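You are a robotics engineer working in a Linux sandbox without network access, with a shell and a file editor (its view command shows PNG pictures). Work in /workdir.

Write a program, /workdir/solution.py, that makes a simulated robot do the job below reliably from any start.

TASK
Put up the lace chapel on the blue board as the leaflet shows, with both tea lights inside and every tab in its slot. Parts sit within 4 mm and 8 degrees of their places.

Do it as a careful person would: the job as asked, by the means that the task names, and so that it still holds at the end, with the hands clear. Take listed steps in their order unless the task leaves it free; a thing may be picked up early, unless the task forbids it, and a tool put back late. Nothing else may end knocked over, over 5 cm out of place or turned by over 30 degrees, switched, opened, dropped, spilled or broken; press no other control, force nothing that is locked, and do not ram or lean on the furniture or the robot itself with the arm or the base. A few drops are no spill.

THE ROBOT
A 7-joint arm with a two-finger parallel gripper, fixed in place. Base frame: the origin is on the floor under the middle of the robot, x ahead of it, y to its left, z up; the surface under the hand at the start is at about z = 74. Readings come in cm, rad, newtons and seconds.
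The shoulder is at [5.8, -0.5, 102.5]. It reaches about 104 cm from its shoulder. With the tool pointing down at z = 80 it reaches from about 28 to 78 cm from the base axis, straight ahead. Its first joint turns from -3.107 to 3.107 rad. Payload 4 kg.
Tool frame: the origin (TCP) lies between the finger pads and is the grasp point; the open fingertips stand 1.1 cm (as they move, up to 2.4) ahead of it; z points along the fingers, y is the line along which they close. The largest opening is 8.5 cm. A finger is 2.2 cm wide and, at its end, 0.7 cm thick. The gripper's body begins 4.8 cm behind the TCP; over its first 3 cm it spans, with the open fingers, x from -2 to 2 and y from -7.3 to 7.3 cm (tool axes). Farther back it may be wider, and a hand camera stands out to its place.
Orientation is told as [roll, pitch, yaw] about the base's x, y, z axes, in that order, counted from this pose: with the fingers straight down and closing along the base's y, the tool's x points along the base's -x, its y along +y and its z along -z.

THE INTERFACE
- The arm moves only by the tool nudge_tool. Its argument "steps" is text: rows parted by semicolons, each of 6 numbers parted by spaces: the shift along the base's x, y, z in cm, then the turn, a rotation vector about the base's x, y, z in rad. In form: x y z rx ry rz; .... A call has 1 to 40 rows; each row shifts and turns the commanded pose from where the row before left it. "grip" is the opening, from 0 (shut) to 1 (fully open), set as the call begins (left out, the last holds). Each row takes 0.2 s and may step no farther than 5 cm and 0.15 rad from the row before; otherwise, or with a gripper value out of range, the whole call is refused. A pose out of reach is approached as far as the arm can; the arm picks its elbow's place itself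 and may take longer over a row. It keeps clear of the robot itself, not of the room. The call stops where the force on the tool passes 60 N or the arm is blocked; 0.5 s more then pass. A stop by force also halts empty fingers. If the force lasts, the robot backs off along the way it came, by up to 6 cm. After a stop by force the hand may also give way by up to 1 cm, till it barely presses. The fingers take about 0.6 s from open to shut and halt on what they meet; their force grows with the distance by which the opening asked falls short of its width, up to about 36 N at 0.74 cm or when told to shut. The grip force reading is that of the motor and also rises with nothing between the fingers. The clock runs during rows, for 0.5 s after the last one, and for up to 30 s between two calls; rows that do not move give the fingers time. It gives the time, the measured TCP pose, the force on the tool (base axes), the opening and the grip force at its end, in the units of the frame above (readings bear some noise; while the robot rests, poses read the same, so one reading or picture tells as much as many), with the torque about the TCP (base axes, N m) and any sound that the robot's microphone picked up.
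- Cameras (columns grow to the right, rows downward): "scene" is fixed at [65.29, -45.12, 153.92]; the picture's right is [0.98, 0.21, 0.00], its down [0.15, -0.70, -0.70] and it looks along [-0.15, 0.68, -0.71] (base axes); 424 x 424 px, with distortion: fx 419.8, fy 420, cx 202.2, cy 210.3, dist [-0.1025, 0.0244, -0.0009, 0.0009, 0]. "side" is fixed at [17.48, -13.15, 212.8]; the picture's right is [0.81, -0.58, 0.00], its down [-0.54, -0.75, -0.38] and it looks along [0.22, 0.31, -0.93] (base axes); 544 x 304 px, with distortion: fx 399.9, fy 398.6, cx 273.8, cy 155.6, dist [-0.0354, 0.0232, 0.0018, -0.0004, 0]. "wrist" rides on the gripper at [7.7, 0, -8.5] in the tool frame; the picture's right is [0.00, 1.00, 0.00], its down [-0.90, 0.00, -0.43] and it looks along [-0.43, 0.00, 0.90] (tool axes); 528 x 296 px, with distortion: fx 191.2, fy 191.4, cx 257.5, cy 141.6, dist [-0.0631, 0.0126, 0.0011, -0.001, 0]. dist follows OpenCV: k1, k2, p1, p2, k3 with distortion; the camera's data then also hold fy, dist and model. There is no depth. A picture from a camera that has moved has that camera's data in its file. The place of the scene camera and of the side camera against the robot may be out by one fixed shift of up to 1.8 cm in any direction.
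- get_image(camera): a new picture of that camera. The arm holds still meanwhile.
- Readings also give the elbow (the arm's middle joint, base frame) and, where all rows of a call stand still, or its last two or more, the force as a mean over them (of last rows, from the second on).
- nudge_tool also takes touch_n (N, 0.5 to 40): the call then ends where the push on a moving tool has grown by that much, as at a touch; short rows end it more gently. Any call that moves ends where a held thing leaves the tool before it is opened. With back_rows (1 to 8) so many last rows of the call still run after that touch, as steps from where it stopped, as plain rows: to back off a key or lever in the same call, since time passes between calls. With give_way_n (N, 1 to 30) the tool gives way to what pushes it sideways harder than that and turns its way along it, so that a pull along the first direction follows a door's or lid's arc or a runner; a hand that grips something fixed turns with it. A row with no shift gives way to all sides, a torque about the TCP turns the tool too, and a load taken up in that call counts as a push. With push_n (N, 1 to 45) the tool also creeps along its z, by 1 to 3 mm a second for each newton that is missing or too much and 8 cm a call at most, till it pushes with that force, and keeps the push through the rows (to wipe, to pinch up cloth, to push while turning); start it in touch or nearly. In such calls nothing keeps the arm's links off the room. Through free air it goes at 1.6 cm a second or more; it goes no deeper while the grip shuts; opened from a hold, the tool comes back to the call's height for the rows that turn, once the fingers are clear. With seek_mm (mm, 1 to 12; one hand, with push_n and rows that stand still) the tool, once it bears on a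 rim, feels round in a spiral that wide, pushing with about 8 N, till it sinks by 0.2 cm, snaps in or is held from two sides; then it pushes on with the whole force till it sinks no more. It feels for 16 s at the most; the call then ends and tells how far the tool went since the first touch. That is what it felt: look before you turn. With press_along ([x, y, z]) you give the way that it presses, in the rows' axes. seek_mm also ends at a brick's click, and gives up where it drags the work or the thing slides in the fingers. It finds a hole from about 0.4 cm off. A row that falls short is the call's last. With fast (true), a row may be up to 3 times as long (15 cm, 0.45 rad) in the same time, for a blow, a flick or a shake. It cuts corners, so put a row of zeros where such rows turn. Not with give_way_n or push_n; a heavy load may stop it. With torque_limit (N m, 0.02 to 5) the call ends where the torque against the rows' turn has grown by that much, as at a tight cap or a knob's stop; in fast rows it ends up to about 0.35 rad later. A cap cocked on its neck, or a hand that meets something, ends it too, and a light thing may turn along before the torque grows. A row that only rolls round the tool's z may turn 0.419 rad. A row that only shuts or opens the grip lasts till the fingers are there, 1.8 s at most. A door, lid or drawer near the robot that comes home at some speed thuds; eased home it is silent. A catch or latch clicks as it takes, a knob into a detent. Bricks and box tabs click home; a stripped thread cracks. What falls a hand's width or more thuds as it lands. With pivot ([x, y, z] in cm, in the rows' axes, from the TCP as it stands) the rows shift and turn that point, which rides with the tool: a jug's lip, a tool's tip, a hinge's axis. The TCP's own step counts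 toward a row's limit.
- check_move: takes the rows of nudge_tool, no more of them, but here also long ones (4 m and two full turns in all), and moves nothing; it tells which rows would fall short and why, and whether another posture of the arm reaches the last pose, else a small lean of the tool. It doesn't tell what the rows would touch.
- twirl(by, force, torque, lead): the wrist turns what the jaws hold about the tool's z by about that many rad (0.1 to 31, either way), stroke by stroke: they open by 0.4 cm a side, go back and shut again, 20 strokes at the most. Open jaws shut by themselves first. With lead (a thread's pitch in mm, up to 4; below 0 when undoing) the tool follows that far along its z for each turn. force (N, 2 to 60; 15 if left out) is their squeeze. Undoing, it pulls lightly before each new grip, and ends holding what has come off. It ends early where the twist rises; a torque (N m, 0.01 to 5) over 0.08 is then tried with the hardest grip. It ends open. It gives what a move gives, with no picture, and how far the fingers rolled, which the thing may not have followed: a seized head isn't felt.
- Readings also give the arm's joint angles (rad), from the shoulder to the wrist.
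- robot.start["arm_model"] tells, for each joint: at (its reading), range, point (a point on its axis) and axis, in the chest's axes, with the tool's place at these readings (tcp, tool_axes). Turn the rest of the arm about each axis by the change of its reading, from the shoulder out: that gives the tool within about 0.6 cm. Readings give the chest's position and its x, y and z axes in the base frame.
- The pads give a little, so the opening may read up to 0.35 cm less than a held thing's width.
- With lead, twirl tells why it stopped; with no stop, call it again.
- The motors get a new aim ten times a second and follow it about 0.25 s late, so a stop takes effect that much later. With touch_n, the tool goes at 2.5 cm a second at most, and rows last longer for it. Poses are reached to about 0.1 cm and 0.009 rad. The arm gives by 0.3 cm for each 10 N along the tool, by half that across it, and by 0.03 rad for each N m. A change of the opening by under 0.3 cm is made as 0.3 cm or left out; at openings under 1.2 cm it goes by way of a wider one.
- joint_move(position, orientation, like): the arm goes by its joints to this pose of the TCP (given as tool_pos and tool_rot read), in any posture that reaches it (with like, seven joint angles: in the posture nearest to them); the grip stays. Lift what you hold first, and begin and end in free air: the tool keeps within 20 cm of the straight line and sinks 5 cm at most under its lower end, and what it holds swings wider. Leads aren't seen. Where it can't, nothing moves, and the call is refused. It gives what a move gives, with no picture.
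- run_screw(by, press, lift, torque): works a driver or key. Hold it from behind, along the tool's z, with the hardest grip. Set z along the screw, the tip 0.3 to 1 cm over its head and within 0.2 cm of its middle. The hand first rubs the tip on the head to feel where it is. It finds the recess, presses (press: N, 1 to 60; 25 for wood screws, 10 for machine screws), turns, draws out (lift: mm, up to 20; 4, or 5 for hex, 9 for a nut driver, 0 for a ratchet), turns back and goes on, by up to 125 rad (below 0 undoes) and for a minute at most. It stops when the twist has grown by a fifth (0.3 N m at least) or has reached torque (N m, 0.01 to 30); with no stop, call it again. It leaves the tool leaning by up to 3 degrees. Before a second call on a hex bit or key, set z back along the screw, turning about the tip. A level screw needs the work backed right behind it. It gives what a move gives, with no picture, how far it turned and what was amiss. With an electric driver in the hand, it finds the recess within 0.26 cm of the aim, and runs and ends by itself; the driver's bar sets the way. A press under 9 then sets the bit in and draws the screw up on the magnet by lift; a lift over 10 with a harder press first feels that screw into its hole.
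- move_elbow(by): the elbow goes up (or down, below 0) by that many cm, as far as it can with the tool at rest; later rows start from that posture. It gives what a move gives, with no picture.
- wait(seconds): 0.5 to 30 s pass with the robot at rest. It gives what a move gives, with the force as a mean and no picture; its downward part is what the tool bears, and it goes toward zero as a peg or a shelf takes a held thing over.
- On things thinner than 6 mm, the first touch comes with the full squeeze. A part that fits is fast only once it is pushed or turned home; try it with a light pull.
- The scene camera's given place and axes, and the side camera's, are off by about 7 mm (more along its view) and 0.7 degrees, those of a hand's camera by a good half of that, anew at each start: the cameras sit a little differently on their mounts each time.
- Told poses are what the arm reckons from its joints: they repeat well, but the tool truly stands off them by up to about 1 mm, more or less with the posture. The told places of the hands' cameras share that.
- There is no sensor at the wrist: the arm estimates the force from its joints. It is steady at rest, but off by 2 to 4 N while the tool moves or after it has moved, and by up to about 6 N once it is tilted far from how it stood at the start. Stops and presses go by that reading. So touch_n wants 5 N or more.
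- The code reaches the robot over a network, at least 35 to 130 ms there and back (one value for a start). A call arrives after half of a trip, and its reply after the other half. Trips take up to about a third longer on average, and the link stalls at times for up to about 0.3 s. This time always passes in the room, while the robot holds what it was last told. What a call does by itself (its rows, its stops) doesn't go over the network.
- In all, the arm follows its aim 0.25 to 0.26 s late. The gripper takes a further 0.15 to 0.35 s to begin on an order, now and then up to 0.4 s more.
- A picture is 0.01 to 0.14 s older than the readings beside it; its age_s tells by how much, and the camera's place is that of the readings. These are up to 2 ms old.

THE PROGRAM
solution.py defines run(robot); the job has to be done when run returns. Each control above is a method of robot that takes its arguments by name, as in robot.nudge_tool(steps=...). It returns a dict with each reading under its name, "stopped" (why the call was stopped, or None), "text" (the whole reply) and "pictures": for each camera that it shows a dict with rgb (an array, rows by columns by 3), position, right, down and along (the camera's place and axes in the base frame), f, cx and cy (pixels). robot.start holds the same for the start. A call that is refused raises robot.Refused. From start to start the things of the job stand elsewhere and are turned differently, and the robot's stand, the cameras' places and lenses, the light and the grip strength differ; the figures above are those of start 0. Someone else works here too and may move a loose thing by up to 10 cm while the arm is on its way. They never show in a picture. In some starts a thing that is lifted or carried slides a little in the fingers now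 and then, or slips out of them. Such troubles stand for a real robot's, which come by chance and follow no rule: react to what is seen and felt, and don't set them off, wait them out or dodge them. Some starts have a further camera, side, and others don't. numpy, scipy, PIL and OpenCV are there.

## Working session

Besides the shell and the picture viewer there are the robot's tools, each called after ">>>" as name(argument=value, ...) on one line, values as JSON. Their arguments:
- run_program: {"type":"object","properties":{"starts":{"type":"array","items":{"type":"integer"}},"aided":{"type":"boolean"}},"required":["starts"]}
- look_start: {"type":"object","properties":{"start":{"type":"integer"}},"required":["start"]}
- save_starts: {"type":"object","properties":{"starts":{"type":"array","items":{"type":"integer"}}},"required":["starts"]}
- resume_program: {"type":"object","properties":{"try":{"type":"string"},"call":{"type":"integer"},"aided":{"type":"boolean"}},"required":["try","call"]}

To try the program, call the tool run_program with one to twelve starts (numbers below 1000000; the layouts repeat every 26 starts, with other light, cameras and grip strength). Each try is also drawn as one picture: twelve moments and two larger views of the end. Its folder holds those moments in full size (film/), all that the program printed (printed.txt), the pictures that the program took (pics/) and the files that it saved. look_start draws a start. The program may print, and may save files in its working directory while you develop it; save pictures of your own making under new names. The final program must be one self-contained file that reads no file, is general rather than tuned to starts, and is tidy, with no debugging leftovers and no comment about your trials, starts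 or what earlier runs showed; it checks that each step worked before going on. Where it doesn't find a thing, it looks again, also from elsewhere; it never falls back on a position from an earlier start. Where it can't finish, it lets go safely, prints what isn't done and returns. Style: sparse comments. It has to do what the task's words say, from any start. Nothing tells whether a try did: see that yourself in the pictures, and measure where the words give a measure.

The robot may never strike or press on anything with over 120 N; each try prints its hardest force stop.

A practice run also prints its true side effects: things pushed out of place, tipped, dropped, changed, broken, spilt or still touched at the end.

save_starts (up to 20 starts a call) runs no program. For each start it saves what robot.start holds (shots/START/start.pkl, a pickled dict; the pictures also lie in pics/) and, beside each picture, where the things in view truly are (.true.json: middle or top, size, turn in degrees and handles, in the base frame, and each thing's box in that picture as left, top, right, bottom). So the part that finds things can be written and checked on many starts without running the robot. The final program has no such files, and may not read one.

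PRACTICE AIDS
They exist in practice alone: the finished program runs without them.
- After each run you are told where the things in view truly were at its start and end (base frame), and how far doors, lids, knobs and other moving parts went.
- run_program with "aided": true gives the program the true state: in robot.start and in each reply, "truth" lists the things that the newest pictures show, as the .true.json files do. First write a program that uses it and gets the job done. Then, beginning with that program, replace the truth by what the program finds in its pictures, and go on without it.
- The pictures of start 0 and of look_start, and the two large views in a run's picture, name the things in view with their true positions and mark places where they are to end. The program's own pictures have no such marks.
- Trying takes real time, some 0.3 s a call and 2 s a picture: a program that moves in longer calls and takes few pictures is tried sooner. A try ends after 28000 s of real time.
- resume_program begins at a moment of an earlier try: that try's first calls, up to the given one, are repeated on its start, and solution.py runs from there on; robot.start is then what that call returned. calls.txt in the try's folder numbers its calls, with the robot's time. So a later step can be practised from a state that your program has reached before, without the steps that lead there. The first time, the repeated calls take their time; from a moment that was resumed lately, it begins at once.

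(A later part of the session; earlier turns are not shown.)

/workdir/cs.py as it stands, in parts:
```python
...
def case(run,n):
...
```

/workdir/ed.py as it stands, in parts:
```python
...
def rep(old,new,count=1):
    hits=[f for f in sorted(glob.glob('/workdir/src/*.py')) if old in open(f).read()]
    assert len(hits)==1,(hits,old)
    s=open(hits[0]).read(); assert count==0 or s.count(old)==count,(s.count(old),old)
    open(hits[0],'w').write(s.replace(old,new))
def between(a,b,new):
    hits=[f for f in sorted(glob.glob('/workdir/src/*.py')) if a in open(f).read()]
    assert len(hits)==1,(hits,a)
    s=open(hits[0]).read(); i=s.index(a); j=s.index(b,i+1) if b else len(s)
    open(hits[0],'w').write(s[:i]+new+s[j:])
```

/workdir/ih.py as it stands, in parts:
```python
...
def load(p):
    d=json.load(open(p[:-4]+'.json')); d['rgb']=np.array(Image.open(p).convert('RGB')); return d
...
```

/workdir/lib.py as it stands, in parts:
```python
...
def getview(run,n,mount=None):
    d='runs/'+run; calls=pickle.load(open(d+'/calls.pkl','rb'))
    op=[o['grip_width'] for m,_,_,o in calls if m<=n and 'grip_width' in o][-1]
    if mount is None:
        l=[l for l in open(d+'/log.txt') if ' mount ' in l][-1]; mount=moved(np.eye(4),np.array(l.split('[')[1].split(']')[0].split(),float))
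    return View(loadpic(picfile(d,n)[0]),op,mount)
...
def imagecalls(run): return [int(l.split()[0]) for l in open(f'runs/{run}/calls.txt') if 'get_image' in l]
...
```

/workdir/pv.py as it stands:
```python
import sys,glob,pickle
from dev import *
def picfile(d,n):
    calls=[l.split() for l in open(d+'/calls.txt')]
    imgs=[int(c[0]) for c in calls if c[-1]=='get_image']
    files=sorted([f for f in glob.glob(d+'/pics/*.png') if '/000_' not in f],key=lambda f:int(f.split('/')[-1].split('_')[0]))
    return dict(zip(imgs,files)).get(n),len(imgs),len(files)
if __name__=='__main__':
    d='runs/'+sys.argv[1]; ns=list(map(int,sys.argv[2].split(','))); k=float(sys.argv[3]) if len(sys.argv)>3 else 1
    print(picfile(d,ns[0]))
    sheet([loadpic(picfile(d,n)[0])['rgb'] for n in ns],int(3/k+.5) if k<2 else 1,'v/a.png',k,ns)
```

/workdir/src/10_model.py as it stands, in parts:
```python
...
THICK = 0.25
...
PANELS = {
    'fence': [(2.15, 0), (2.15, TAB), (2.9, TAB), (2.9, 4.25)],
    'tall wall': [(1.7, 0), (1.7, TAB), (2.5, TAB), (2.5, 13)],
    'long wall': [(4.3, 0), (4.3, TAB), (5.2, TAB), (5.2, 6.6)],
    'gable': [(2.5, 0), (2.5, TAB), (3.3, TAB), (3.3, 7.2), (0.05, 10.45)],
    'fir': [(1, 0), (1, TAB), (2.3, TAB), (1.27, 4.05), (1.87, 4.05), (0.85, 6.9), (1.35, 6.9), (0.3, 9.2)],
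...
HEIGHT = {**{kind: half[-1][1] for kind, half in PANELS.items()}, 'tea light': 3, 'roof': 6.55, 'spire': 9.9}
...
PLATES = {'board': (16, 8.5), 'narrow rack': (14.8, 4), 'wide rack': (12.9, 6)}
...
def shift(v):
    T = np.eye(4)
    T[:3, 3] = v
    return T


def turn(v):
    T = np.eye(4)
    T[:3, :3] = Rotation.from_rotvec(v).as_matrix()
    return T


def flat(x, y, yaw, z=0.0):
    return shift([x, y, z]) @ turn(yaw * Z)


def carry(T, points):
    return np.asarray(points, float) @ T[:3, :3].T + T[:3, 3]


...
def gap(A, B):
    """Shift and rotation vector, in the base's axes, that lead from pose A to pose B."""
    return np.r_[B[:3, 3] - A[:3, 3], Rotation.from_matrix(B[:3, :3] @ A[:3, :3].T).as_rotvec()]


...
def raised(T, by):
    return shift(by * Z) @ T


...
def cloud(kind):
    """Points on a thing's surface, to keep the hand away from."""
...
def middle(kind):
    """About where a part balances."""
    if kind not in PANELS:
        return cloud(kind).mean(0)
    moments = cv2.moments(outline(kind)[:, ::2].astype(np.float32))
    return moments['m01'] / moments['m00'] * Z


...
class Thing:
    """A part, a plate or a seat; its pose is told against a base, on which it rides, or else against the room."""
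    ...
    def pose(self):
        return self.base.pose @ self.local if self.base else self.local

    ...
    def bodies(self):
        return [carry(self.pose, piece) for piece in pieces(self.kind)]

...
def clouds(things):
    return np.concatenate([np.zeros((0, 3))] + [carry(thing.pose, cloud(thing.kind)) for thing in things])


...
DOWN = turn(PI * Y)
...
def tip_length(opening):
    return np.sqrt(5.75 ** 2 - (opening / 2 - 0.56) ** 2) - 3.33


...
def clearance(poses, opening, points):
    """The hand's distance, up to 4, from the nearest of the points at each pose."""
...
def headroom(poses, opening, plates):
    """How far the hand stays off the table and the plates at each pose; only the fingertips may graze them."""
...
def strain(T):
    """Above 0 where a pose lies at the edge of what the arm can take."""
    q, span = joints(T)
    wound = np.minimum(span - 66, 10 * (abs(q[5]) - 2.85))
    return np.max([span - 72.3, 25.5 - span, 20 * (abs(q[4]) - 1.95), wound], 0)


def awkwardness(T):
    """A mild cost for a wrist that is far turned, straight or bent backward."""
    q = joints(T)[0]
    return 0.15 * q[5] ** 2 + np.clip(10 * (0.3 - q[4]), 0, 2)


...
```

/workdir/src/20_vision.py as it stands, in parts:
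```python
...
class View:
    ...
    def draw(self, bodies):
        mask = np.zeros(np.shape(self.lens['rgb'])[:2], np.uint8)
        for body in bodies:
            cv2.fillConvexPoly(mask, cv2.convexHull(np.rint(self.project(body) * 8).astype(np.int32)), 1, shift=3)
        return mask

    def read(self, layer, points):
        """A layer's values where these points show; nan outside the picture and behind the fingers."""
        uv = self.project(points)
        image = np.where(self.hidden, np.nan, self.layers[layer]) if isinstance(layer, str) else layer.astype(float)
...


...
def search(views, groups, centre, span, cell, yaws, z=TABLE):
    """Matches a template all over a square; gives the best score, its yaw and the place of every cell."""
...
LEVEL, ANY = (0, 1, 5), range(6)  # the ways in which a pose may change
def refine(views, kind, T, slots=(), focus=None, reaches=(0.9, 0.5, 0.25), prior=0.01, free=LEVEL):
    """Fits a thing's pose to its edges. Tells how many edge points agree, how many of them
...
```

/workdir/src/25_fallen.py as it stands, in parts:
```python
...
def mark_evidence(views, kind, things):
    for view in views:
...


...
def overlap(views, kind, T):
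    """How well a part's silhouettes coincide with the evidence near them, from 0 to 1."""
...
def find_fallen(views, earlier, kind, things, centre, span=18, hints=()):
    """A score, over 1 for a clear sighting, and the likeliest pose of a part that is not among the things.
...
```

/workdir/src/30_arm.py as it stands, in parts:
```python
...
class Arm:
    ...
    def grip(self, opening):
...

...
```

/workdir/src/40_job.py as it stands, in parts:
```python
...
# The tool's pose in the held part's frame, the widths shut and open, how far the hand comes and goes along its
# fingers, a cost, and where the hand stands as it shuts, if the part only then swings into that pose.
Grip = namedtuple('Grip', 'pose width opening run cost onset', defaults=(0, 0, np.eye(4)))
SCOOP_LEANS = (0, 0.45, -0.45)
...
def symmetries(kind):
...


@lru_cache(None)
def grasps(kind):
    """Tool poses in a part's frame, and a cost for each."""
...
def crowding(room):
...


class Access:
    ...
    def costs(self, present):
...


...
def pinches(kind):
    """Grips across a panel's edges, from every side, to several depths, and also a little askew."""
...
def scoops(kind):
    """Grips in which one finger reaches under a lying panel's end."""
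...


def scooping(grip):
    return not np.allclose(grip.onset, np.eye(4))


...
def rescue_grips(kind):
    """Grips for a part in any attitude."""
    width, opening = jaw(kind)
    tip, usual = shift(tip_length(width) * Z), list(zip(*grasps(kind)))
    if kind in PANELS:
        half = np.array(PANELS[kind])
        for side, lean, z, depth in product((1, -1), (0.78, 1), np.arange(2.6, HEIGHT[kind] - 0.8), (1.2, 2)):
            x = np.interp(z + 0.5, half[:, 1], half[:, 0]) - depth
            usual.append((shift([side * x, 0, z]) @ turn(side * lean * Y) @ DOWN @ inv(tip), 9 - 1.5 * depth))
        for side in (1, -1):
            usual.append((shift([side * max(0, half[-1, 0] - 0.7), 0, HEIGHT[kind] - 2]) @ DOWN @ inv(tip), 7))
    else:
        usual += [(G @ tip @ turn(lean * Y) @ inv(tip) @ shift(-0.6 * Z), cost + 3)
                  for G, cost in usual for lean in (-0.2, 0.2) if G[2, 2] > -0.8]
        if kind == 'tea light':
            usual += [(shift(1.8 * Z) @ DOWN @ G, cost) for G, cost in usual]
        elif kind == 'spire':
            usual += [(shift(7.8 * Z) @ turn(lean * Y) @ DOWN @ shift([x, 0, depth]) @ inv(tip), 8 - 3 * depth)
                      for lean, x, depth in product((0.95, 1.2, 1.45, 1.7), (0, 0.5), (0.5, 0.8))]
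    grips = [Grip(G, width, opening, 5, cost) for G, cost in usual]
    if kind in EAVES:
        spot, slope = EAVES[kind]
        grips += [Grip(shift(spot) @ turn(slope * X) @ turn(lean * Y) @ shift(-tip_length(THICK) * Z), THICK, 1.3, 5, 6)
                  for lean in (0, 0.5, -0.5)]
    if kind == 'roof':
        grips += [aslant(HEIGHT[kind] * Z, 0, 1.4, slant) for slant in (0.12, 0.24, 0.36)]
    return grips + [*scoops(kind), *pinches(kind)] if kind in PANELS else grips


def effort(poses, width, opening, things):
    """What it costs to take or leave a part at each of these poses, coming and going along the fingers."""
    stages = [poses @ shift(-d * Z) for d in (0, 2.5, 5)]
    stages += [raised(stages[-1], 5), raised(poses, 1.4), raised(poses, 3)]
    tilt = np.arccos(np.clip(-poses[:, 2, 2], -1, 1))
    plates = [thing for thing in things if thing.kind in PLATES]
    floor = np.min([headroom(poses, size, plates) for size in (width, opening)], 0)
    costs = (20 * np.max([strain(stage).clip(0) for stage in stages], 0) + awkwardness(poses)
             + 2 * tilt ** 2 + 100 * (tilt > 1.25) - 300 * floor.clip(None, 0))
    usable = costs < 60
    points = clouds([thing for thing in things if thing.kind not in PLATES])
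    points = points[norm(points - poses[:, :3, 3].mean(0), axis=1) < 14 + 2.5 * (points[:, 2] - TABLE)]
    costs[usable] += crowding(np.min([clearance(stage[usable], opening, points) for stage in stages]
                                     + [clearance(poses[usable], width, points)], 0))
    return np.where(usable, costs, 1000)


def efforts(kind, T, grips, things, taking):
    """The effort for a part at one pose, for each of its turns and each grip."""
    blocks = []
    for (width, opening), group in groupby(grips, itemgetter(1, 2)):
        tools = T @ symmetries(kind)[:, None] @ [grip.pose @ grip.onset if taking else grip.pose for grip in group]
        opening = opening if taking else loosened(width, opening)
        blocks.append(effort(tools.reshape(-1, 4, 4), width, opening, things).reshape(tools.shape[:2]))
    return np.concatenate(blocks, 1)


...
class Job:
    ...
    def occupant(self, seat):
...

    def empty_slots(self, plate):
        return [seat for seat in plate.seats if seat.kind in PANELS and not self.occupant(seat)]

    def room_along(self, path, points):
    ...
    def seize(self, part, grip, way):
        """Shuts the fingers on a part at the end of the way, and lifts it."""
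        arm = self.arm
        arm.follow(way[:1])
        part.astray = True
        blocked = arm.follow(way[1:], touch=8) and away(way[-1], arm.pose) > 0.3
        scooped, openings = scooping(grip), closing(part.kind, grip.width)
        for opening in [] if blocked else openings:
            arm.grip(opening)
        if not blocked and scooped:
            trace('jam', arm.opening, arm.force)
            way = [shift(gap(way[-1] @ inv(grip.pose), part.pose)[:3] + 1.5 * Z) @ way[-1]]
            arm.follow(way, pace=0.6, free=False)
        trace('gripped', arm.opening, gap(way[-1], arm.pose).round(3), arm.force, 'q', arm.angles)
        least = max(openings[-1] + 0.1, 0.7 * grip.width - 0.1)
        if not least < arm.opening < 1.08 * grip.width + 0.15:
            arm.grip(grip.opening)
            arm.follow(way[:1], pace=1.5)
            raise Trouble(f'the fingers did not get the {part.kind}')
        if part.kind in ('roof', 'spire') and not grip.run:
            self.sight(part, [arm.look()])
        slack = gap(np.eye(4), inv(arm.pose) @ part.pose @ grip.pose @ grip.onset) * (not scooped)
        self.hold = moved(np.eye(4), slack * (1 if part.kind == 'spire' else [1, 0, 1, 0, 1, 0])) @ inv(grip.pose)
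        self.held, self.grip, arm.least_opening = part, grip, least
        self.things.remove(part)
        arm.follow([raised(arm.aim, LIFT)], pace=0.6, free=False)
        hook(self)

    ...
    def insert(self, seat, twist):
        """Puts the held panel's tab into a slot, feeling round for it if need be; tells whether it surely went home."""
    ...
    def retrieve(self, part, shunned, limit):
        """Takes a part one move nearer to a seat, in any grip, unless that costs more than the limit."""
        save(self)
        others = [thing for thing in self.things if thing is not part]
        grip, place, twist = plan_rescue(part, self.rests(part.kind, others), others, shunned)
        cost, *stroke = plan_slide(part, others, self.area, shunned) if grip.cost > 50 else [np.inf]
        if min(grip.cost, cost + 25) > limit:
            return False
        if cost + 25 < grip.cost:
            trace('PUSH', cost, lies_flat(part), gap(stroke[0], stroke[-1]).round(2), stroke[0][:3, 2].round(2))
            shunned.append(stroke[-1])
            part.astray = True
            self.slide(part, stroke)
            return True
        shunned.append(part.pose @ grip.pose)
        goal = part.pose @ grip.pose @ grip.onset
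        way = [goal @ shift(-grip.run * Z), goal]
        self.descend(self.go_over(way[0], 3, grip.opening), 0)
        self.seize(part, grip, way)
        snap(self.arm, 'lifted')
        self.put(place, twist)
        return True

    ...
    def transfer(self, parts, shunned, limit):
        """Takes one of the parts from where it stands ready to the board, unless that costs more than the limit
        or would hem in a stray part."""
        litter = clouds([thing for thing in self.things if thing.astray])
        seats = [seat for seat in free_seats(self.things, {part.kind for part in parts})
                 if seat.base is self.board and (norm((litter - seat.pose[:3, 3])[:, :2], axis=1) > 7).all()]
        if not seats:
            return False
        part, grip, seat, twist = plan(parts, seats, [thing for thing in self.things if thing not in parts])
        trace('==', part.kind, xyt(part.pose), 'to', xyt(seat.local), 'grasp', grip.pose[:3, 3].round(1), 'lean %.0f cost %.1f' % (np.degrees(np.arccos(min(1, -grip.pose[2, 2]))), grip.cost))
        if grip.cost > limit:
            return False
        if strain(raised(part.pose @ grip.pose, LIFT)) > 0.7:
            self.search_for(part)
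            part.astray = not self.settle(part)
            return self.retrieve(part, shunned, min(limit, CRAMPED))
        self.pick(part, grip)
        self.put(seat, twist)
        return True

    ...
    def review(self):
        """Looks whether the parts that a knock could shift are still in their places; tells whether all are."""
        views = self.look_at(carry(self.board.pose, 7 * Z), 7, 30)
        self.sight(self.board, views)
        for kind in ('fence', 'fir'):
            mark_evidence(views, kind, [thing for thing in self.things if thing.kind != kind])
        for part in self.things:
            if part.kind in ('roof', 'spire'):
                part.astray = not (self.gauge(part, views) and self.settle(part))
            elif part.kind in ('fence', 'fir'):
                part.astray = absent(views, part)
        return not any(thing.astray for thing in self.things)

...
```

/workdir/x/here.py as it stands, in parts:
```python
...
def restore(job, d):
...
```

```bash
cd /workdir && cat > g631.py <<'E'
from cs import *
c=case('065_start631',769); j=c.job; part=c.part
T=np.array([[-0.754, -0.498, 0.429, 55.552], [0.657, -0.57, 0.493, 17.407], [-0.001, 0.654, 0.757, 75.624], [0.0, 0.0, 0.0, 1.0]]); T[:3,:3]=Rotation.from_matrix(T[:3,:3]).as_matrix()
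part.local=T; things=c.others; kind='fir'
print([(t.kind,xyt(t.pose).tolist()) for t in things if not t.base])
half=np.array(PANELS[kind]); tip=shift(tip_length(THICK)*Z)
plates=[t for t in things if t.kind in PLATES]
rows=[]
for s,side,lean,z,depth in product((0,1),(1,-1),(0.6,0.78,1,1.2,1.4),np.arange(1.6,8,1),(0.8,1.2,2)):
    x=np.interp(z+.5,half[:,1],half[:,0])-depth
    P=(T@symmetries(kind)[s]@shift([side*x,0,z])@turn(side*lean*Y)@DOWN@inv(tip))[None]
    st=[P@shift(-d*Z) for d in (0,2.5,5)]; st+=[raised(st[-1],5),raised(P,1.4),raised(P,3)]
    rooms={}
    for t in things:
        if t.kind in PLATES: continue
        r=[clearance(q,1.3,clouds([t]))[0] for q in st]
        if min(r)<0.5: rooms[t.kind]=np.round(r,1).tolist()
    rows.append((effort(P,THICK,1.3,things)[0],s,side,lean,z,depth,'strain %.1f awk %.1f tilt %.2f floor %.1f'%(max(strain(q)[0] for q in st),awkwardness(P)[0],np.arccos(-P[0,2,2]),headroom(P,1.3,plates)[0]),{k:' '.join('%.1f'%a for a in v) for k,v in rooms.items()}))
for r in sorted(rows,key=lambda r:r[0])[:14]: print('%.1f'%r[0],*r[1:])
print()
for r in rows:
    if r[3] in (1,1.2) and abs(r[4]-4.6)<.01 and r[5]==1.2: print('%.1f'%r[0],*r[1:])
E
python3 g631.py; sed -n 335,386p src/10_model.py
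```

```text
[('board', [45.72, 26.37, -40.02]), ('leaflet', [70.0, 31.0, -44.87]), ('leaflet', [6.0, 88.67, -46.02]), ('narrow rack', [28.03, 42.33, 45.14]), ('wide rack', [67.08, 9.59, 36.62])]
81.9 0 1 0.6 5.6 2 strain -0.8 awk 0.3 tilt 0.90 floor 2.8 {'gable': '0.2 0.8 0.8 3.7 0.8 1.8', 'roof': '-0.6 -0.2 -0.2 2.6 0.2 1.0', 'fir': '-0.8 -0.6 0.7 3.9 -0.8 -0.8'}
82.1 1 -1 0.6 5.6 2 strain -0.8 awk 0.5 tilt 0.90 floor 2.8 {'gable': '0.2 0.8 0.8 3.7 0.8 1.8', 'long wall': '0.3 1.4 1.4 4.0 1.3 2.7', 'spire': '0.2 0.4 0.8 3.6 0.8 1.6', 'roof': '-0.6 -0.2 -0.2 2.6 0.2 0.8', 'fir': '-0.8 -0.6 0.7 3.9 -0.8 -0.8'}
82.1 0 1 0.6 6.6 2 strain 0.0 awk 0.3 tilt 0.90 floor 3.5 {'roof': '0.2 0.4 0.9 3.3 0.7 1.6', 'fir': '-0.8 -0.4 1.6 4.0 -0.8 -0.8'}
82.3 0 1 0.78 7.6 2 strain -2.7 awk 0.3 tilt 1.00 floor 4.0 {'roof': '0.4 0.6 1.0 3.6 1.2 1.9', 'fir': '-0.6 -0.4 2.2 4.0 -0.6 -0.7'}
82.3 0 1 0.78 7.6 1.2 strain -2.5 awk 0.3 tilt 1.00 floor 4.0 {'roof': '-0.2 -0.2 1.0 3.4 0.6 1.4', 'fir': '-0.6 0.2 2.8 4.0 -0.6 -0.4'}
82.3 0 1 0.78 7.6 0.8 strain -2.4 awk 0.3 tilt 1.00 floor 4.0 {'gable': '0.2 0.6 1.3 4.0 1.2 2.0', 'roof': '-0.4 -0.4 1.2 3.4 0.4 1.2', 'fir': '-0.7 0.6 3.0 4.0 -0.6 -0.4'}
82.3 0 1 0.78 6.6 2 strain -3.1 awk 0.3 tilt 1.00 floor 3.4 {'gable': '-0.2 0.4 0.4 3.7 0.6 1.6', 'roof': '-0.8 -0.6 -0.2 2.5 0.2 0.9', 'fir': '-0.8 -0.4 1.8 4.0 -0.8 -0.8'}
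82.3 0 1 0.78 6.6 1.2 strain -3.0 awk 0.3 tilt 1.00 floor 3.4 {'gable': '-0.6 -0.4 0.4 3.8 0.3 1.2', 'long wall': '0.2 0.4 0.7 4.0 0.8 2.6', 'roof': '-0.8 -0.8 0.2 2.4 -0.4 0.4', 'fir': '-0.8 0.3 2.5 4.0 -0.8 -0.6'}
82.3 0 1 0.78 6.6 0.8 strain -2.9 awk 0.3 tilt 1.00 floor 3.4 {'gable': '-0.7 -0.6 0.8 3.9 0.2 1.0', 'long wall': '-0.4 -0.2 0.7 4.0 0.8 2.4', 'roof': '-0.8 -0.8 0.2 2.4 -0.6 0.2', 'fir': '-0.8 0.6 2.9 4.0 -0.8 -0.4'}
82.3 1 -1 0.6 6.6 2 strain 0.0 awk 0.5 tilt 0.90 floor 3.5 {'roof': '0.2 0.4 0.9 3.4 0.7 1.6', 'fir': '-0.8 -0.4 1.6 4.0 -0.8 -0.8'}
84.0 0 1 0.6 6.6 1.2 strain 0.1 awk 0.3 tilt 0.90 floor 3.5 {'gable': '0.3 0.6 0.9 4.0 0.9 1.8', 'roof': '-0.4 -0.4 0.8 3.1 0.2 0.8', 'fir': '-0.8 0.3 2.0 4.0 -0.8 -0.7'}
84.2 1 -1 0.6 6.6 1.2 strain 0.1 awk 0.5 tilt 0.90 floor 3.5 {'gable': '0.3 0.6 0.9 4.0 0.9 1.8', 'spire': '0.2 0.4 1.4 4.0 0.8 1.6', 'roof': '-0.3 -0.4 0.8 3.1 0.2 0.8', 'fir': '-0.8 0.2 2.0 4.0 -0.8 -0.8'}
85.0 0 1 0.6 6.6 0.8 strain 0.2 awk 0.3 tilt 0.90 floor 3.5 {'gable': '-0.2 0.2 1.0 4.0 0.8 1.4', 'roof': '-0.8 -0.8 0.9 3.2 -0.2 0.6', 'fir': '-0.8 0.4 2.4 4.0 -0.8 -0.6'}
85.2 1 -1 0.6 6.6 0.8 strain 0.2 awk 0.5 tilt 0.90 floor 3.5 {'gable': '-0.2 0.2 1.0 4.0 0.8 1.4', 'spire': '-0.2 0.2 1.5 3.8 0.6 1.3', 'roof': '-0.6 -0.7 0.9 3.2 -0.4 0.6', 'fir': '-0.8 0.4 2.4 4.0 -0.8 -0.6'}

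184.9 0 1 1 4.6 1.2 strain -6.0 awk 0.4 tilt 1.15 floor 0.7 {'gable': '-0.9 -0.8 -0.2 1.4 -1.0 -1.0', 'long wall': '-1.6 -1.2 -0.8 3.4 -1.0 0.2', 'tall wall': '0.3 -1.0 -1.6 -1.2 0.4 0.8', 'spire': '-1.3 -1.3 -1.7 -1.6 -0.6 0.2', 'roof': '-2.2 -2.0 -0.8 -0.3 -2.0 -1.8', 'fir': '0.2 0.6 2.4 4.0 0.3 0.3'}
1000.0 0 1 1.2 4.6 1.2 strain -6.8 awk 0.5 tilt 1.29 floor -1.2 {'tea light': '1.7 0.6 0.4 4.0 2.3 3.2', 'gable': '-0.8 -0.8 0.6 1.2 -0.8 -0.8', 'long wall': '0.2 0.7 2.6 4.0 0.3 0.7', 'tall wall': '-2.3 -2.3 -2.4 -1.8 -2.3 -2.3', 'spire': '-2.9 -2.5 -2.4 -2.4 -3.5 -3.1', 'roof': '-3.4 -2.9 -1.6 -0.8 -2.8 -2.3', 'fir': '0.4 1.1 3.1 4.0 0.6 0.6'}
1000.0 0 -1 1 4.6 1.2 strain 13.4 awk 0.3 tilt 1.15 floor -1.1 {'fir': '0.3 0.7 2.4 4.0 0.4 0.4'}
1000.0 0 -1 1.2 4.6 1.2 strain 13.4 awk 0.4 tilt 1.29 floor -2.5 {'fir': '0.4 1.1 3.2 4.0 0.6 0.6'}
1000.0 1 1 1 4.6 1.2 strain 13.4 awk 0.4 tilt 1.15 floor 0.7 {'fir': '0.3 0.7 2.4 4.0 0.4 0.4'}
1000.0 1 1 1.2 4.6 1.2 strain 13.4 awk 0.3 tilt 1.29 floor -1.2 {'fir': '0.4 1.1 3.2 4.0 0.6 0.6'}
1000.0 1 -1 1 4.6 1.2 strain -6.0 awk 0.3 tilt 1.15 floor -1.1 {'tea light': '-0.2 0.2 0.4 4.0 1.0 2.4', 'gable': '-0.9 -0.8 -0.2 1.4 -1.0 -1.0', 'long wall': '0.2 2.4 3.4 4.0 0.3 0.4', 'tall wall': '-1.8 -1.8 0.2 -0.2 -1.6 -1.2', 'spire': '-2.0 -1.8 -1.8 -1.8 -1.6 -1.6', 'roof': '-1.9 -1.2 -0.8 -0.3 -2.2 -2.2', 'fir': '0.3 0.6 2.4 4.0 0.4 0.3'}
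1000.0 1 -1 1.2 4.6 1.2 strain -6.8 awk 0.2 tilt 1.29 floor -2.4 {'tea light': '-1.6 -1.8 -2.1 1.5 -0.6 0.3', 'gable': '-0.8 -0.8 0.6 1.2 -0.8 -0.8', 'long wall': '-1.1 1.1 2.6 4.0 -1.2 -1.2', 'tall wall': '-2.6 -2.3 -2.2 -0.8 -2.7 -2.7', 'spire': '-2.5 -2.5 -2.6 -1.8 -3.5 -3.4', 'roof': '-3.0 -2.4 -1.6 -0.8 -2.2 -2.0', 'fir': '1.5 0.6 -1.2 0.3 2.2 3.0'}
def joints(T):
    """Joint angles with the elbow up, and the distance from shoulder to wrist, for one pose or many."""
    wrist = T[..., :3, 3] - WRIST * T[..., :3, 2] - SHOULDER
    span = np.clip(norm(wrist, axis=-1), 12, UPPER_ARM + FOREARM - 0.01)
    base = np.arctan2(wrist[..., 1], wrist[..., 0])
    elbow = PI - np.arccos((UPPER_ARM ** 2 + FOREARM ** 2 - span ** 2) / (2 * UPPER_ARM * FOREARM))
    lift = (np.arctan2(norm(wrist[..., :2], axis=-1), wrist[..., 2])
            - np.arccos((UPPER_ARM ** 2 + span ** 2 - FOREARM ** 2) / (2 * UPPER_ARM * span)))
    R = Rotation.from_euler('ZY', np.stack([base, lift + elbow], -1)).inv().as_matrix() @ T[..., :3, :3]
    bend = np.where(abs(np.arctan2(R[..., 1, 2], R[..., 0, 2])) < 1.9, 1, -1)
    hand = (np.arctan2(-bend * R[..., 1, 2], bend * R[..., 0, 2]), bend * np.arccos(np.clip(R[..., 2, 2], -1, 1)),
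            np.arctan2(bend * R[..., 2, 1], bend * R[..., 2, 0]))
    return np.array([base, lift, elbow, *hand]), norm(wrist, axis=-1)


def tool_at(q):
    return (shift(SHOULDER) @ turn(q[0] * Z) @ turn(q[1] * Y) @ shift(UPPER_ARM * Z) @ turn(q[2] * Y)
            @ shift(FOREARM * Z) @ turn(-q[3] * Z) @ turn(q[4] * Y) @ turn((PI - q[5]) * Z) @ shift(WRIST * Z))


def strain(T):
    """Above 0 where a pose lies at the edge of what the arm can take."""
    q, span = joints(T)
    wound = np.minimum(span - 66, 10 * (abs(q[5]) - 2.85))
    return np.max([span - 72.3, 25.5 - span, 20 * (abs(q[4]) - 1.95), wound], 0)


def awkwardness(T):
    """A mild cost for a wrist that is far turned, straight or bent backward."""
    q = joints(T)[0]
    return 0.15 * q[5] ** 2 + np.clip(10 * (0.3 - q[4]), 0, 2)


def column(T, top):
    """Poses from T straight up to a height, leaning back in the fingers' plane where they would be out of reach."""
    inward = unit((SHOULDER - T[:3, 3] + WRIST * T[:3, 2]) * [1, 1, 0])
    back = unit(np.cross(T[:3, 1], Z))
    back = back * np.sign(back @ inward) if abs(back @ inward) > 0.45 else inward
    path = [T]
    for z in np.linspace(T[2, 3], top, max(0, int(np.ceil((top - T[2, 3]) / 2))) + 1)[1:]:
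        rise = (z - path[-1][2, 3]) * Z
        options = np.array([moved(path[-1], np.r_[rise, lean * np.cross(Z, back)]) for lean in np.arange(20) * 0.008])
        path.append(options[np.maximum(strain(options), 0).argmin()])
    return path


def swing(A, B, wrist):
    """Poses between two others, evenly spaced in the joints; `wrist` holds the last three joints' readings at A."""
    start, end = joints(A)[0], joints(B)[0]
    start[3:] = wrist + min(wrap(start[3:] - wrist), wrap(start[3:] * [1, -1, 1] + [PI, 0, PI] - wrist), key=norm)
    count = int(max(away(A, B) / 3, abs(end - start).max() / 0.11)) + 2
    return [tool_at(q) for q in np.linspace(start, end, count)[1:-1]]
```

```bash
cd /workdir && cat > hc.py <<'E'
import glob,re
for f in sorted(glob.glob('runs/*/log.txt')):
    if f[5:8]<'030': continue
    L=open(f).read().split('\n')
    for i,l in enumerate(L):
        m=re.search(r'RESCUE cost ([\d.]+) = pick ([\d.]+)',l)
        if m and float(m[2])>40:
            nxt=[]
            for k in L[i+1:i+200]:
                if re.search('RESCUE| == |FOUND',k): break
                if re.search('jam|gripped|TROUBLE|PUSH|TRY|SET',k): nxt.append(k[12:36].split('[')[0])
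            if nxt and not nxt[0].startswith('PUSH'):
                fd=[k for k in L[max(0,i-5):i] if 'FOUND' in k]
                T=eval(fd[-1][23:]) if fd else ('?',[[0]*4]*4)
                print(f[5:-8],l[:4],m[2],T[0],T[1][2][:3],re.search(r'w \(.*?\)',l)[0],nxt[:2],nxt[-1] if len(nxt)>2 else '')
E
python3 hc.py | cut -c1-210; ls x; cat x/lean.py x/here.py
```

```text
031_start125 3342 40.4 roof [0.011, -0.025, 1.0] w (0.25, 1.3) ['gripped 0.23 ', 'SET roof left -1.57'] 
031_start347 3148 41.2 roof [-0.02, 0.016, 1.0] w (0.25, 1.3) ['gripped 0.24 ', 'SET roof left -1.55'] 
031_start347 3192 40.5 roof [0.019, -0.015, 1.0] w (0.25, 1.3) ['gripped 0.24 ', 'SET roof left -1.49'] 
031_start347 3237 40.5 roof [-0.023, 0.017, 1.0] w (0.25, 1.3) ['gripped 0.24 ', 'SET roof left -1.50'] 
031_start347 3290 49.2 roof [-0.014, 0.018, 1.0] w (0.25, 1.3) ['gripped 0.24 ', 'SET roof left -1.51'] 
031_start347 3379 45.1 roof [0.022, -0.018, 1.0] w (0.25, 1.3) ['gripped 0.24 ', 'SET roof left -1.52'] 
033_start323 1291 49.3 fir [-0.976, -0.005, -0.22] w (0.25, 1.3) ['gripped 0.25 ', 'TRY fir 0 0 left 0.08'] 
036_start323   95 74.7 spire [-0.003, -0.943, -0.332] w (0.25, 1.3) ['gripped 0.25 ', 'SET table left -0.11'] 
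049_start576 1076 105.7 spire [0.826, 0.362, -0.432] w (0.25, 1.3) ['gripped 1.27 ', 'TROUBLE the fingers did '] 
049_start576 1117 113.7 spire [0.824, 0.362, -0.436] w (0.25, 1.3) ['gripped 1.27 ', 'TROUBLE the fingers did '] 
065_start631  769 76.4 fir [-0.001, 0.654, 0.757] w (0.25, 2.5) ['jam 1.04 ', 'gripped 0.96 '] TROUBLE the fingers did 
c564.py
cock.py
drag.py
drops.py
here.py
lay.py
layout.py
lean.py
lift.py
pinch.py
rescue.py
roofonly.py
side.py
slip.py
soft.py
spire.py
steep.py
survey.py
tea.py
truth.py
unw.py

_ins=Job.insert; _done=Counter()
def _lean(job,seat,twist):
    kind=seat.kind
    if job.grip.run or kind in('fence','fir'): return _ins(job,seat,twist)
    _done[kind]+=1
    if _done[kind]!={'long wall':2,'gable':2,'tall wall':3}[kind]: return _ins(job,seat,twist)
    arm,plate=job.arm,seat.base
    rng=np.random.default_rng(int(abs(plate.pose[0,3])*100)+STATE['n']); pts=clouds(job.things)
    for _ in range(300):
        d=rng.uniform(.55,.75)*HEIGHT[kind]
        T=plate.pose@shift([rng.uniform(-8,8),8.5+d,0.25])@turn(rng.uniform(-.3,.3)*Z)@turn(.25*X)@twist
        G=T@inv(job.hold)
        if min(clearance(np.array([G,raised(G,4),raised(G,8)]),1.3,pts))>1 and strain(G)<0 and KDTree(pts).query(carry(T,cloud(kind)))[0].min()>1.5 and job.vacant(T[:3,3]): break
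    else: return _ins(job,seat,twist)
    job.descend(job.go_over(G,6),1.5); arm.follow([G],pace=.5,touch=6)
    trace('FORCED lean',kind); arm.least_opening=0; arm.grip(1.3); raise Dropped('forced')
Job.insert=_lean
_pr=plan_rescue
def plan_rescue(part,*a):
    g,p,t=_pr(part,*a)
    return (g._replace(cost=max(g.cost,70)) if lies_flat(part) and abs(part.pose[2,1])<.99 and len(a[2])<8 else g),p,t
def _build(job):
    for kinds in STEPS[:3]: job.complete(kinds)
Job.build=_build

_restore = restore
def restore(job, d):
    _restore(job, d); job.arm.aim = job.arm.pose
```

```bash
cd /workdir && cat lib.py | head -40; cat > rv2.py <<'E'
from cs import *
import re
from multiprocessing import Pool
def one(d):
    L=open(d+'/log.txt').read().split('\n'); st=pickle.load(open(d+'/states.pkl','rb')); ic=imagecalls(d[5:])
    n=[int(l[:4]) for l in L if 'presence' in l][-1]
    j=Job.__new__(Job); j.arm=Arm.__new__(Arm); j.held=None; restore(j,st[max(st)])
    sb=[l for l in L if 'sight board' in l][-1]; x,y,a=map(float,re.search(r'\[(.*?)\]',sb)[1].split()); j.board.local=flat(x,y,np.radians(a),74)
    j.things=[t for t in j.things if t.kind not in HEIGHT]+[Thing(s.kind,np.eye(4),s) for s in j.board.seats]
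    views=[getview(d[5:],m,j.arm.mount) for m in [m for m in ic if m<=n][-7:]]
    out=[]
    for p in j.things:
        if p.kind in('fence','fir'):
            mark_evidence(views,p.kind,[t for t in j.things if t is not p])
            f=refine(views,p.kind,p.pose,reaches=(0.3,0.2),prior=0.3,free=ANY)
            found = np.concatenate([[0]] + [view.layers[p.kind][view.draw(p.bodies[1:]) > 0] for view in views])
            out.append('%s %.2f/%.2f/%.2f'%(p.kind[:2],found.sum()/(abs(found).sum()+200),overlap(views,p.kind,p.pose),f.share))
    return d[-3:]+' '+' '.join(out)
with Pool(4) as P:
    for r in P.map(one,sorted(glob.glob('runs/'+sys.argv[1]))): print(r)
E
python3 rv2.py '065_*'
```

```text
import glob,time,pickle,json,sys
exec(compile(''.join(open(f).read() for f in sorted(glob.glob('/workdir/src/[0-8]*.py'))),'solution_src','exec'))
from dev import sheet,truth,start,loadpic
np.set_printoptions(precision=3,suppress=True,linewidth=200)
def xyt(T): return np.r_[T[:2,3],np.degrees(np.arctan2(T[1,0],T[0,0]))].round(2)
def overlay(view,items,k=2):
    im=cv2.resize(np.ascontiguousarray(view.lens['rgb']),None,fx=k,fy=k,interpolation=cv2.INTER_CUBIC)
    for kind,T in items:
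        L=[rectangle(*PLATES[kind],DECK),np.array([[0,0,DECK],[5,0,DECK]])] if kind in PLATES else [on_leaflet(rectangle(20.5,14.85,0)),rectangle(20.5,12.5,0)+11.1*Y] if kind=='leaflet' else [circle(1.8,1.8)] if kind=='tea light' else [outline(kind)] if kind in PANELS else pieces(kind)
        for l in L:
            uv=(view.project(carry(T,dotted(l,1)[0]))+.5)*k-.5
            cv2.polylines(im,[np.rint(uv*8).astype(np.int32)],True,(0,255,0),1,cv2.LINE_AA,3)
    c=cv2.findContours(cv2.resize(view.hidden.astype(np.uint8),None,fx=k,fy=k),cv2.RETR_LIST,cv2.CHAIN_APPROX_NONE)[0]; cv2.drawContours(im,c,-1,(255,0,255),1)
    return im
from pv import picfile
def P(r): return shift(r['tool_pos']) @ turn(Rotation.from_euler('xyz', r['tool_rot']).as_rotvec()) @ DOWN
def getview(run,n,mount=None):
    d='runs/'+run; calls=pickle.load(open(d+'/calls.pkl','rb'))
    op=[o['grip_width'] for m,_,_,o in calls if m<=n and 'grip_width' in o][-1]
    if mount is None:
        l=[l for l in open(d+'/log.txt') if ' mount ' in l][-1]; mount=moved(np.eye(4),np.array(l.split('[')[1].split(']')[0].split(),float))
    return View(loadpic(picfile(d,n)[0]),op,mount)
def orthov(view,o,u,v,ur,vr,res):
    a,b=np.meshgrid(np.arange(ur[0],ur[1],1/res),np.arange(vr[1],vr[0],-1/res))
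    uv=view.project(np.array(o)+a[...,None]*np.array(u)+b[...,None]*np.array(v)).astype(np.float32)
    from dev import grid
    return grid(cv2.remap(view.lens['rgb'],uv[...,0],uv[...,1],cv2.INTER_CUBIC),ur,vr,res)
def imagecalls(run): return [int(l.split()[0]) for l in open(f'runs/{run}/calls.txt') if 'get_image' in l]
def showmarks(view,kind,T,slots=(),reach=.25,k=4,half=60):
    im=cv2.resize(np.ascontiguousarray(view.lens['rgb']),None,fx=k,fy=k,interpolation=cv2.INTER_CUBIC)
    if kind in('roof','spire'):
        for b in pieces(kind):
            cv2.polylines(im,[cv2.convexHull(np.rint(((view.project(carry(T,b))+.5)*k-.5)*8).astype(np.int32))],True,(255,255,0),1,cv2.LINE_AA,3)
    for m in find_marks(view,kind,T,reach,slots):
        for p,e in zip((view.project(carry(T,m.points))+.5)*k-.5,m.misfit(T)): cv2.circle(im,tuple(np.rint(p).astype(int)),2,(0,255,0) if abs(e)<.15 else (0,0,255),-1)
    c=np.rint(view.project(carry(T,[0,0,2.]))*k).astype(int); im=np.pad(im,((half*k,)*2,(half*k,)*2,(0,0)))
    return im[c[1]:c[1]+2*half*k,c[0]:c[0]+2*half*k]
628 fe 0.74/0.71/0.69 fe 0.80/0.78/0.81 fe 0.80/0.80/0.79 fe 0.80/0.79/0.67 fi 0.38/0.47/0.52 fi 0.60/0.72/0.68 fi 0.49/0.67/0.34
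629 fe 0.79/0.75/0.79 fe 0.79/0.80/0.69 fe 0.77/0.77/0.63 fe 0.70/0.72/0.52 fi 0.58/0.70/0.85 fi 0.43/0.58/0.61 fi 0.37/0.59/0.51
630 fe 0.82/0.78/0.77 fe 0.83/0.81/0.83 fe 0.83/0.84/0.78 fe 0.83/0.83/0.68 fi 0.42/0.60/0.42 fi 0.46/0.64/0.57 fi 0.22/0.54/0.28
631 fe 0.49/0.59/0.25 fe 0.51/0.61/0.28 fe 0.64/0.71/0.36 fe 0.68/0.72/0.42 fi 0.36/0.61/0.27 fi 0.24/0.44/0.08 fi 0.54/0.50/0.33
632 fe 0.79/0.77/0.70 fe 0.80/0.81/0.80 fe 0.82/0.81/0.75 fe 0.79/0.78/0.79 fi 0.51/0.65/0.29 fi 0.13/0.44/0.62 fi 0.47/0.66/0.43
633 fe 0.72/0.67/0.75 fe 0.83/0.81/0.72 fe 0.77/0.78/0.59 fe 0.72/0.73/0.51 fi 0.47/0.54/0.77 fi 0.39/0.60/0.56 fi 0.31/0.56/0.33
634 fe 0.71/0.73/0.73 fe 0.79/0.79/0.60 fe 0.81/0.81/0.60 fe 0.81/0.79/0.57 fi 0.64/0.74/0.55 fi 0.23/0.50/0.44 fi 0.39/0.60/0.17
635 fe 0.71/0.68/0.47 fe 0.81/0.77/0.51 fe 0.83/0.79/0.65 fe 0.75/0.71/0.47 fi 0.49/0.67/0.57 fi 0.35/0.55/0.42 fi 0.41/0.55/0.52
636 fe 0.81/0.79/0.55 fe 0.77/0.77/0.48 fe 0.80/0.81/0.59 fe 0.80/0.80/0.61 fi 0.67/0.76/0.33 fi -0.04/0.25/0.36 fi 0.23/0.50/0.53
637 fe 0.79/0.77/0.77 fe 0.83/0.82/0.81 fe 0.75/0.76/0.70 fe 0.77/0.72/0.70 fi 0.02/0.09/0.96 fi 0.52/0.67/0.70 fi 0.47/0.63/0.40
638 fe 0.83/0.79/0.94 fe 0.83/0.81/0.91 fe 0.87/0.85/0.81 fe 0.78/0.73/0.78 fi 0.54/0.65/0.65 fi 0.36/0.54/0.71 fi 0.64/0.72/0.82
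639 fe 0.63/0.64/0.35 fe 0.74/0.75/0.48 fe 0.82/0.77/0.50 fe 0.58/0.59/0.30 fi 0.46/0.65/0.37 fi 0.57/0.68/0.48 fi 0.30/0.51/0.65
```

```bash
cd /workdir && cat > rv3.py <<'E'
from cs import *
import re
from multiprocessing import Pool
def one(d):
    L=open(d+'/log.txt').read().split('\n'); st=pickle.load(open(d+'/states.pkl','rb')); ic=imagecalls(d[5:])
    n=[int(l[:4]) for l in L if 'presence' in l][-1]
    j=Job.__new__(Job); j.arm=Arm.__new__(Arm); j.held=None; restore(j,st[max(st)])
    sb=[l for l in L if 'sight board' in l][-1]; x,y,a=map(float,re.search(r'\[(.*?)\]',sb)[1].split()); j.board.local=flat(x,y,np.radians(a),74)
    j.things=[t for t in j.things if t.kind not in HEIGHT]+[Thing(s.kind,np.eye(4),s) for s in j.board.seats]
    views=[getview(d[5:],m,j.arm.mount) for m in [m for m in ic if m<=n][-7:]]
    first=[getview(d[5:],m,j.arm.mount) for m in ic[:0]]
    out=[]
    for kind in ('fence','fir'):
        t=time.time()
        s,T=find_fallen(views,first,kind,j.things,j.board.pose[:3,3],18)
        out.append('%s %.2f ov %.2f %s %.0fs'%(kind,s,overlap(views,kind,T),(inv(j.board.pose)@T)[:3,3].round(1),time.time()-t))
    return d[-3:]+' '+' '.join(out)
with Pool(4) as P:
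    for r in P.map(one,sorted(glob.glob('runs/'+sys.argv[1]))): print(r)
E
nproc; time python3 rv3.py '065_*'
```

```text
2
628 fence 0.18 ov 0.03 [ 14.7 -16.6   1.5] 13s fir 0.14 ov 0.00 [11.8 36.9  1.5] 15s
629 fence 0.34 ov 0.07 [-23.4  -8.1   1.5] 14s fir 0.14 ov 0.00 [ 30.9 -16.7   1.5] 15s
630 fence 0.20 ov 0.04 [24.2  1.5  1.5] 13s fir 0.14 ov 0.00 [-26.7   3.4   1.5] 15s
631 fence 0.09 ov 0.09 [7.3 4.2 8.5] 14s fir 0.50 ov 0.46 [11.2  5.8  7.9] 15s
632 fence 0.24 ov 0.04 [-22.4 -10.9   1.5] 12s fir 0.00 ov 0.00 [ 5.9  5.1 11.6] 14s
633 fence 0.18 ov 0.04 [ -4.2 -18.9   1.4] 12s fir 0.14 ov 0.00 [ 7.8 28.2  1.5] 14s
634 fence 0.38 ov 0.08 [  7.9 -23.1   3.6] 12s fir 0.00 ov 0.00 [-13.7  -0.6  25.1] 13s
635 fence 0.29 ov 0.10 [ 3.3  0.2 10.2] 13s fir 0.14 ov 0.00 [-17.3 -16.9   1.5] 14s
636 fence 0.20 ov 0.03 [-22.5  -3.1   1.6] 12s fir 0.14 ov 0.00 [ 27.4 -16.9   1.5] 14s
637 fence 0.19 ov 0.07 [-10.8  15.9   4.5] 11s fir 0.00 ov 0.00 [-8.6 21.5  0.2] 13s
638 fence 0.21 ov 0.06 [-2.5 23.8  1.5] 12s fir 0.14 ov 0.00 [-12.  -17.6   1.5] 13s
639 fence 0.18 ov 0.02 [-15.5  20.1   1.5] 12s fir 0.00 ov 0.00 [  6.3 -25.4   2.7] 12s
real	1m22.384s
user	2m38.900s
sys	0m1.734s
```

```bash
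cd /workdir && cat ed.py && cat > /tmp/e.py <<'E'
import sys; sys.path.insert(0,'/workdir')
from ed import *
rep("""# fingers, a cost, and where the hand stands as it shuts, if the part only then swings into that pose.
Grip = namedtuple('Grip', 'pose width opening run cost onset', defaults=(0, 0, np.eye(4)))""",
"""# fingers, a cost, where the hand arrives if the part only then swings into that pose, and whether the open fingers
# prop the part up before they shut.
Grip = namedtuple('Grip', 'pose width opening run cost onset props', defaults=(0, 0, np.eye(4), False))""")
rep('''def scooping(grip):''','''def sideways(kind, side, lean, z, depth):
    """The tool's pose for a grip by the faces at a panel's side."""
    half = np.array(PANELS[kind])
    x = np.interp(z + 0.5, half[:, 1], half[:, 0]) - depth
    return shift([side * x, 0, z]) @ turn(side * lean * Y) @ DOWN @ shift(-tip_length(THICK) * Z)


def props(kind):
    """Grips in which one finger reaches in behind a leaning panel from the side."""
    heights = np.arange(middle(kind)[2], HEIGHT[kind] - 2, 0.8)
    for side, lean, z, slant in product((1, -1), (0.45, 0.65, 0.85), heights, (-0.65, -0.4, 0.4, 0.65)):
        G, contact = sideways(kind, side, lean, z, 1), shift((z + 0.4) * Z)
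        onset = inv(G) @ contact @ turn(slant * X) @ inv(contact) @ G
        if clearance([G @ onset @ shift(-d * Z) for d in range(5)], 3.2, cloud(kind)).min() > 0.1:
            yield Grip(G, THICK, 3.2, 5, 16, onset, True)


def leans(T):
    return 0.55 < T[2, 2] < 0.94 and abs(T[2, 0]) < 0.2


def scooping(grip):''')
rep('''        half = np.array(PANELS[kind])
        for side, lean, z, depth in product((1, -1), (0.78, 1), np.arange(2.6, HEIGHT[kind] - 0.8), (1.2, 2)):
            x = np.interp(z + 0.5, half[:, 1], half[:, 0]) - depth
            usual.append((shift([side * x, 0, z]) @ turn(side * lean * Y) @ DOWN @ inv(tip), 9 - 1.5 * depth))
        for side in (1, -1):
            usual.append((shift([side * max(0, half[-1, 0] - 0.7), 0, HEIGHT[kind] - 2]) @ DOWN @ inv(tip), 7))
''','''        for side, lean, z, depth in product((1, -1), (0.78, 1), np.arange(2.6, HEIGHT[kind] - 0.8), (1.2, 2)):
            usual.append((sideways(kind, side, lean, z, depth), 9 - 1.5 * depth))
        for side in (1, -1):
            usual.append((shift([side * max(0, PANELS[kind][-1][0] - 0.7), 0, HEIGHT[kind] - 2]) @ DOWN @ inv(tip), 7))
''')
rep("[*scoops(kind), *pinches(kind)]","[*scoops(kind), *props(kind), *pinches(kind)]")
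rep('''def effort(poses, width, opening, things):''','''def enclosing(poses, opening, points):
    """Whether any of the points lies between the pads at each pose."""
    centre, half = (tip_length(opening) - 2) * Z, [1.1, opening / 2, 2]
    return np.array([(abs(carry(inv(T), points) - centre) < half).all(1).any() for T in poses], bool)


def effort(poses, width, opening, things):''')
rep('''    costs[usable] += crowding(np.min([clearance(stage[usable], opening, points) for stage in stages]
                                     + [clearance(poses[usable], width, points)], 0))
''','''    costs[usable] += crowding(np.min([clearance(stage[usable], opening, points) for stage in stages]
                                     + [clearance(poses[usable], width, points)], 0))
    usable[usable] = ~enclosing(poses[usable], opening, points)
''')
rep('''    return np.concatenate(blocks, 1)
''','''    return np.concatenate(blocks, 1) + [1000 * (grip.props and taking and not leans(T)) for grip in grips]
''')
rep('''        way = [goal @ shift(-grip.run * Z), goal]
''','''        way = [goal @ shift(-grip.run * Z), goal] + [righted(goal, part, grip)] * grip.props
''')
rep('''            way = [shift(gap(way[-1] @ inv(grip.pose), part.pose)[:3] + 1.5 * Z) @ way[-1]]
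''','''            way = [raised(righted(way[-1], part, grip), 1.5)]
''')
rep('''@lru_cache(None)
def rescue_grips''','''def righted(T, part, grip):
    """Where a hand at this pose has to go for the part to swing into its grip about the foot."""
    return shift(gap(T @ inv(grip.pose), part.pose)[:3]) @ T


@lru_cache(None)
def rescue_grips''')
rep('''        return [seat for seat in plate.seats if seat.kind in PANELS and not self.occupant(seat)]
''','''        litter = clouds([thing for thing in self.things if thing.astray])
        return [seat for seat in plate.seats if seat.kind in PANELS and not self.occupant(seat)
                and (norm(litter - seat.pose[:3, 3], axis=1) > 2).all()]
''')
between('''        for kind in ('fence', 'fir'):
            mark_evidence(views, kind, [thing for thing in self.things if thing.kind != kind])''','''        return not any(thing.astray for thing in self.things)''','''@@@''')
E
python3 /tmp/e.py; grep -n -B4 -A4 "@@@" src/40_job.py; sed -n 45,94p src/30_arm.py
```

```text
import glob
def rep(old,new,count=1):
    hits=[f for f in sorted(glob.glob('/workdir/src/*.py')) if old in open(f).read()]
    assert len(hits)==1,(hits,old)
    s=open(hits[0]).read(); assert count==0 or s.count(old)==count,(s.count(old),old)
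    open(hits[0],'w').write(s.replace(old,new))
def between(a,b,new):
    hits=[f for f in sorted(glob.glob('/workdir/src/*.py')) if a in open(f).read()]
    assert len(hits)==1,(hits,a)
    s=open(hits[0]).read(); i=s.index(a); j=s.index(b,i+1) if b else len(s)
    open(hits[0],'w').write(s[:i]+new+s[j:])
951-    def review(self):
952-        """Looks whether the parts that a knock could shift are still in their places; tells whether all are."""
953-        views = self.look_at(carry(self.board.pose, 7 * Z), 7, 30)
954-        self.sight(self.board, views)
955:@@@        return not any(thing.astray for thing in self.things)
956-
957-    def build(self):
958-        for kinds in STEPS:
959-            self.complete(kinds)
    def follow(self, path, pace=4.5, opening=None, touch=None, free=True):
        """Moves through the poses, by at most `pace` a row; tells whether a touch ended the move."""
        rows = []
        for A, B in zip([self.aim] + path, path):
            step = gap(A, B)
            count = max(1, int(np.ceil(max(norm(step[:3]) / pace, norm(step[3:]) / 0.14))))
            rows += [step / count] * count
        options = {} if opening is None else {'grip': opening / 8.5}
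        if touch:
            options['touch_n'] = touch
        for chunk in np.array_split(rows, (len(rows) + 39) // 40):
            steps = '; '.join(' '.join(f'{v:.5f}' for v in row) for row in chunk)
            reply = self.robot.nudge_tool(steps=steps, **options)
            self.take(reply)
            self.aim, reason = reduce(moved, chunk, self.aim), reply['stopped']
            if 'out of reach' in reply['text'] and away(self.aim, self.pose) > (2.5 if free and not touch else 0.3):
                reason = reason or 'a pose was out of reach'
            if self.least_opening and self.opening < self.least_opening:
                reason = 'the part left the tool'
            if reason:
                self.aim = self.pose
                if 'left the tool' in reason and not self.least_opening:
                    return self.follow(path, pace, opening, touch, free)
                if 'as was asked' in reason:
                    return True
                trouble = Dropped if 'left the tool' in reason else Short if 'out of reach' in reason else Trouble
                raise trouble(reason.split(';')[0])
        error = gap(path[-1], self.pose)
        self.aim = moved(path[-1], error * (0 if not free else 1 if norm(error[:3]) > 0.5 else 0.2))
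        return False

    def grip(self, opening):
        self.follow([self.aim] * 3, opening=opening, free=False)

    def steer(self, goal, point):
        """The aim that brings a point of the tool over its place at `goal`, allowing for the arm's present error."""
        error = carry(self.aim, point) - carry(self.pose, point)
        return shift(np.clip(error, -0.12, 0.12) * [0.8, 0.8, 0]) @ goal

    def press(self, goal, point, beyond=0.35):
        """Sinks in small steps till something bears the tool; gives the height that is left over the goal."""
        rest, height = self.force[2], self.aim[2, 3] - goal[2, 3]
        while height > -beyond:
            height -= 0.2
            self.follow([self.steer(raised(goal, height), point)], free=False)
            lag, push = self.pose[2, 3] - self.aim[2, 3], self.force[2] - rest
            trace('   h %.2f lag %.2f push %.1f err' % (height, lag, push), np.round(carry(self.pose, point) - carry(goal, point), 2)[:2])
            if push > 8 or (push > 3 and lag > 0.2) or lag > 0.35:
                break
        return self.pose[2, 3] - goal[2, 3]
```

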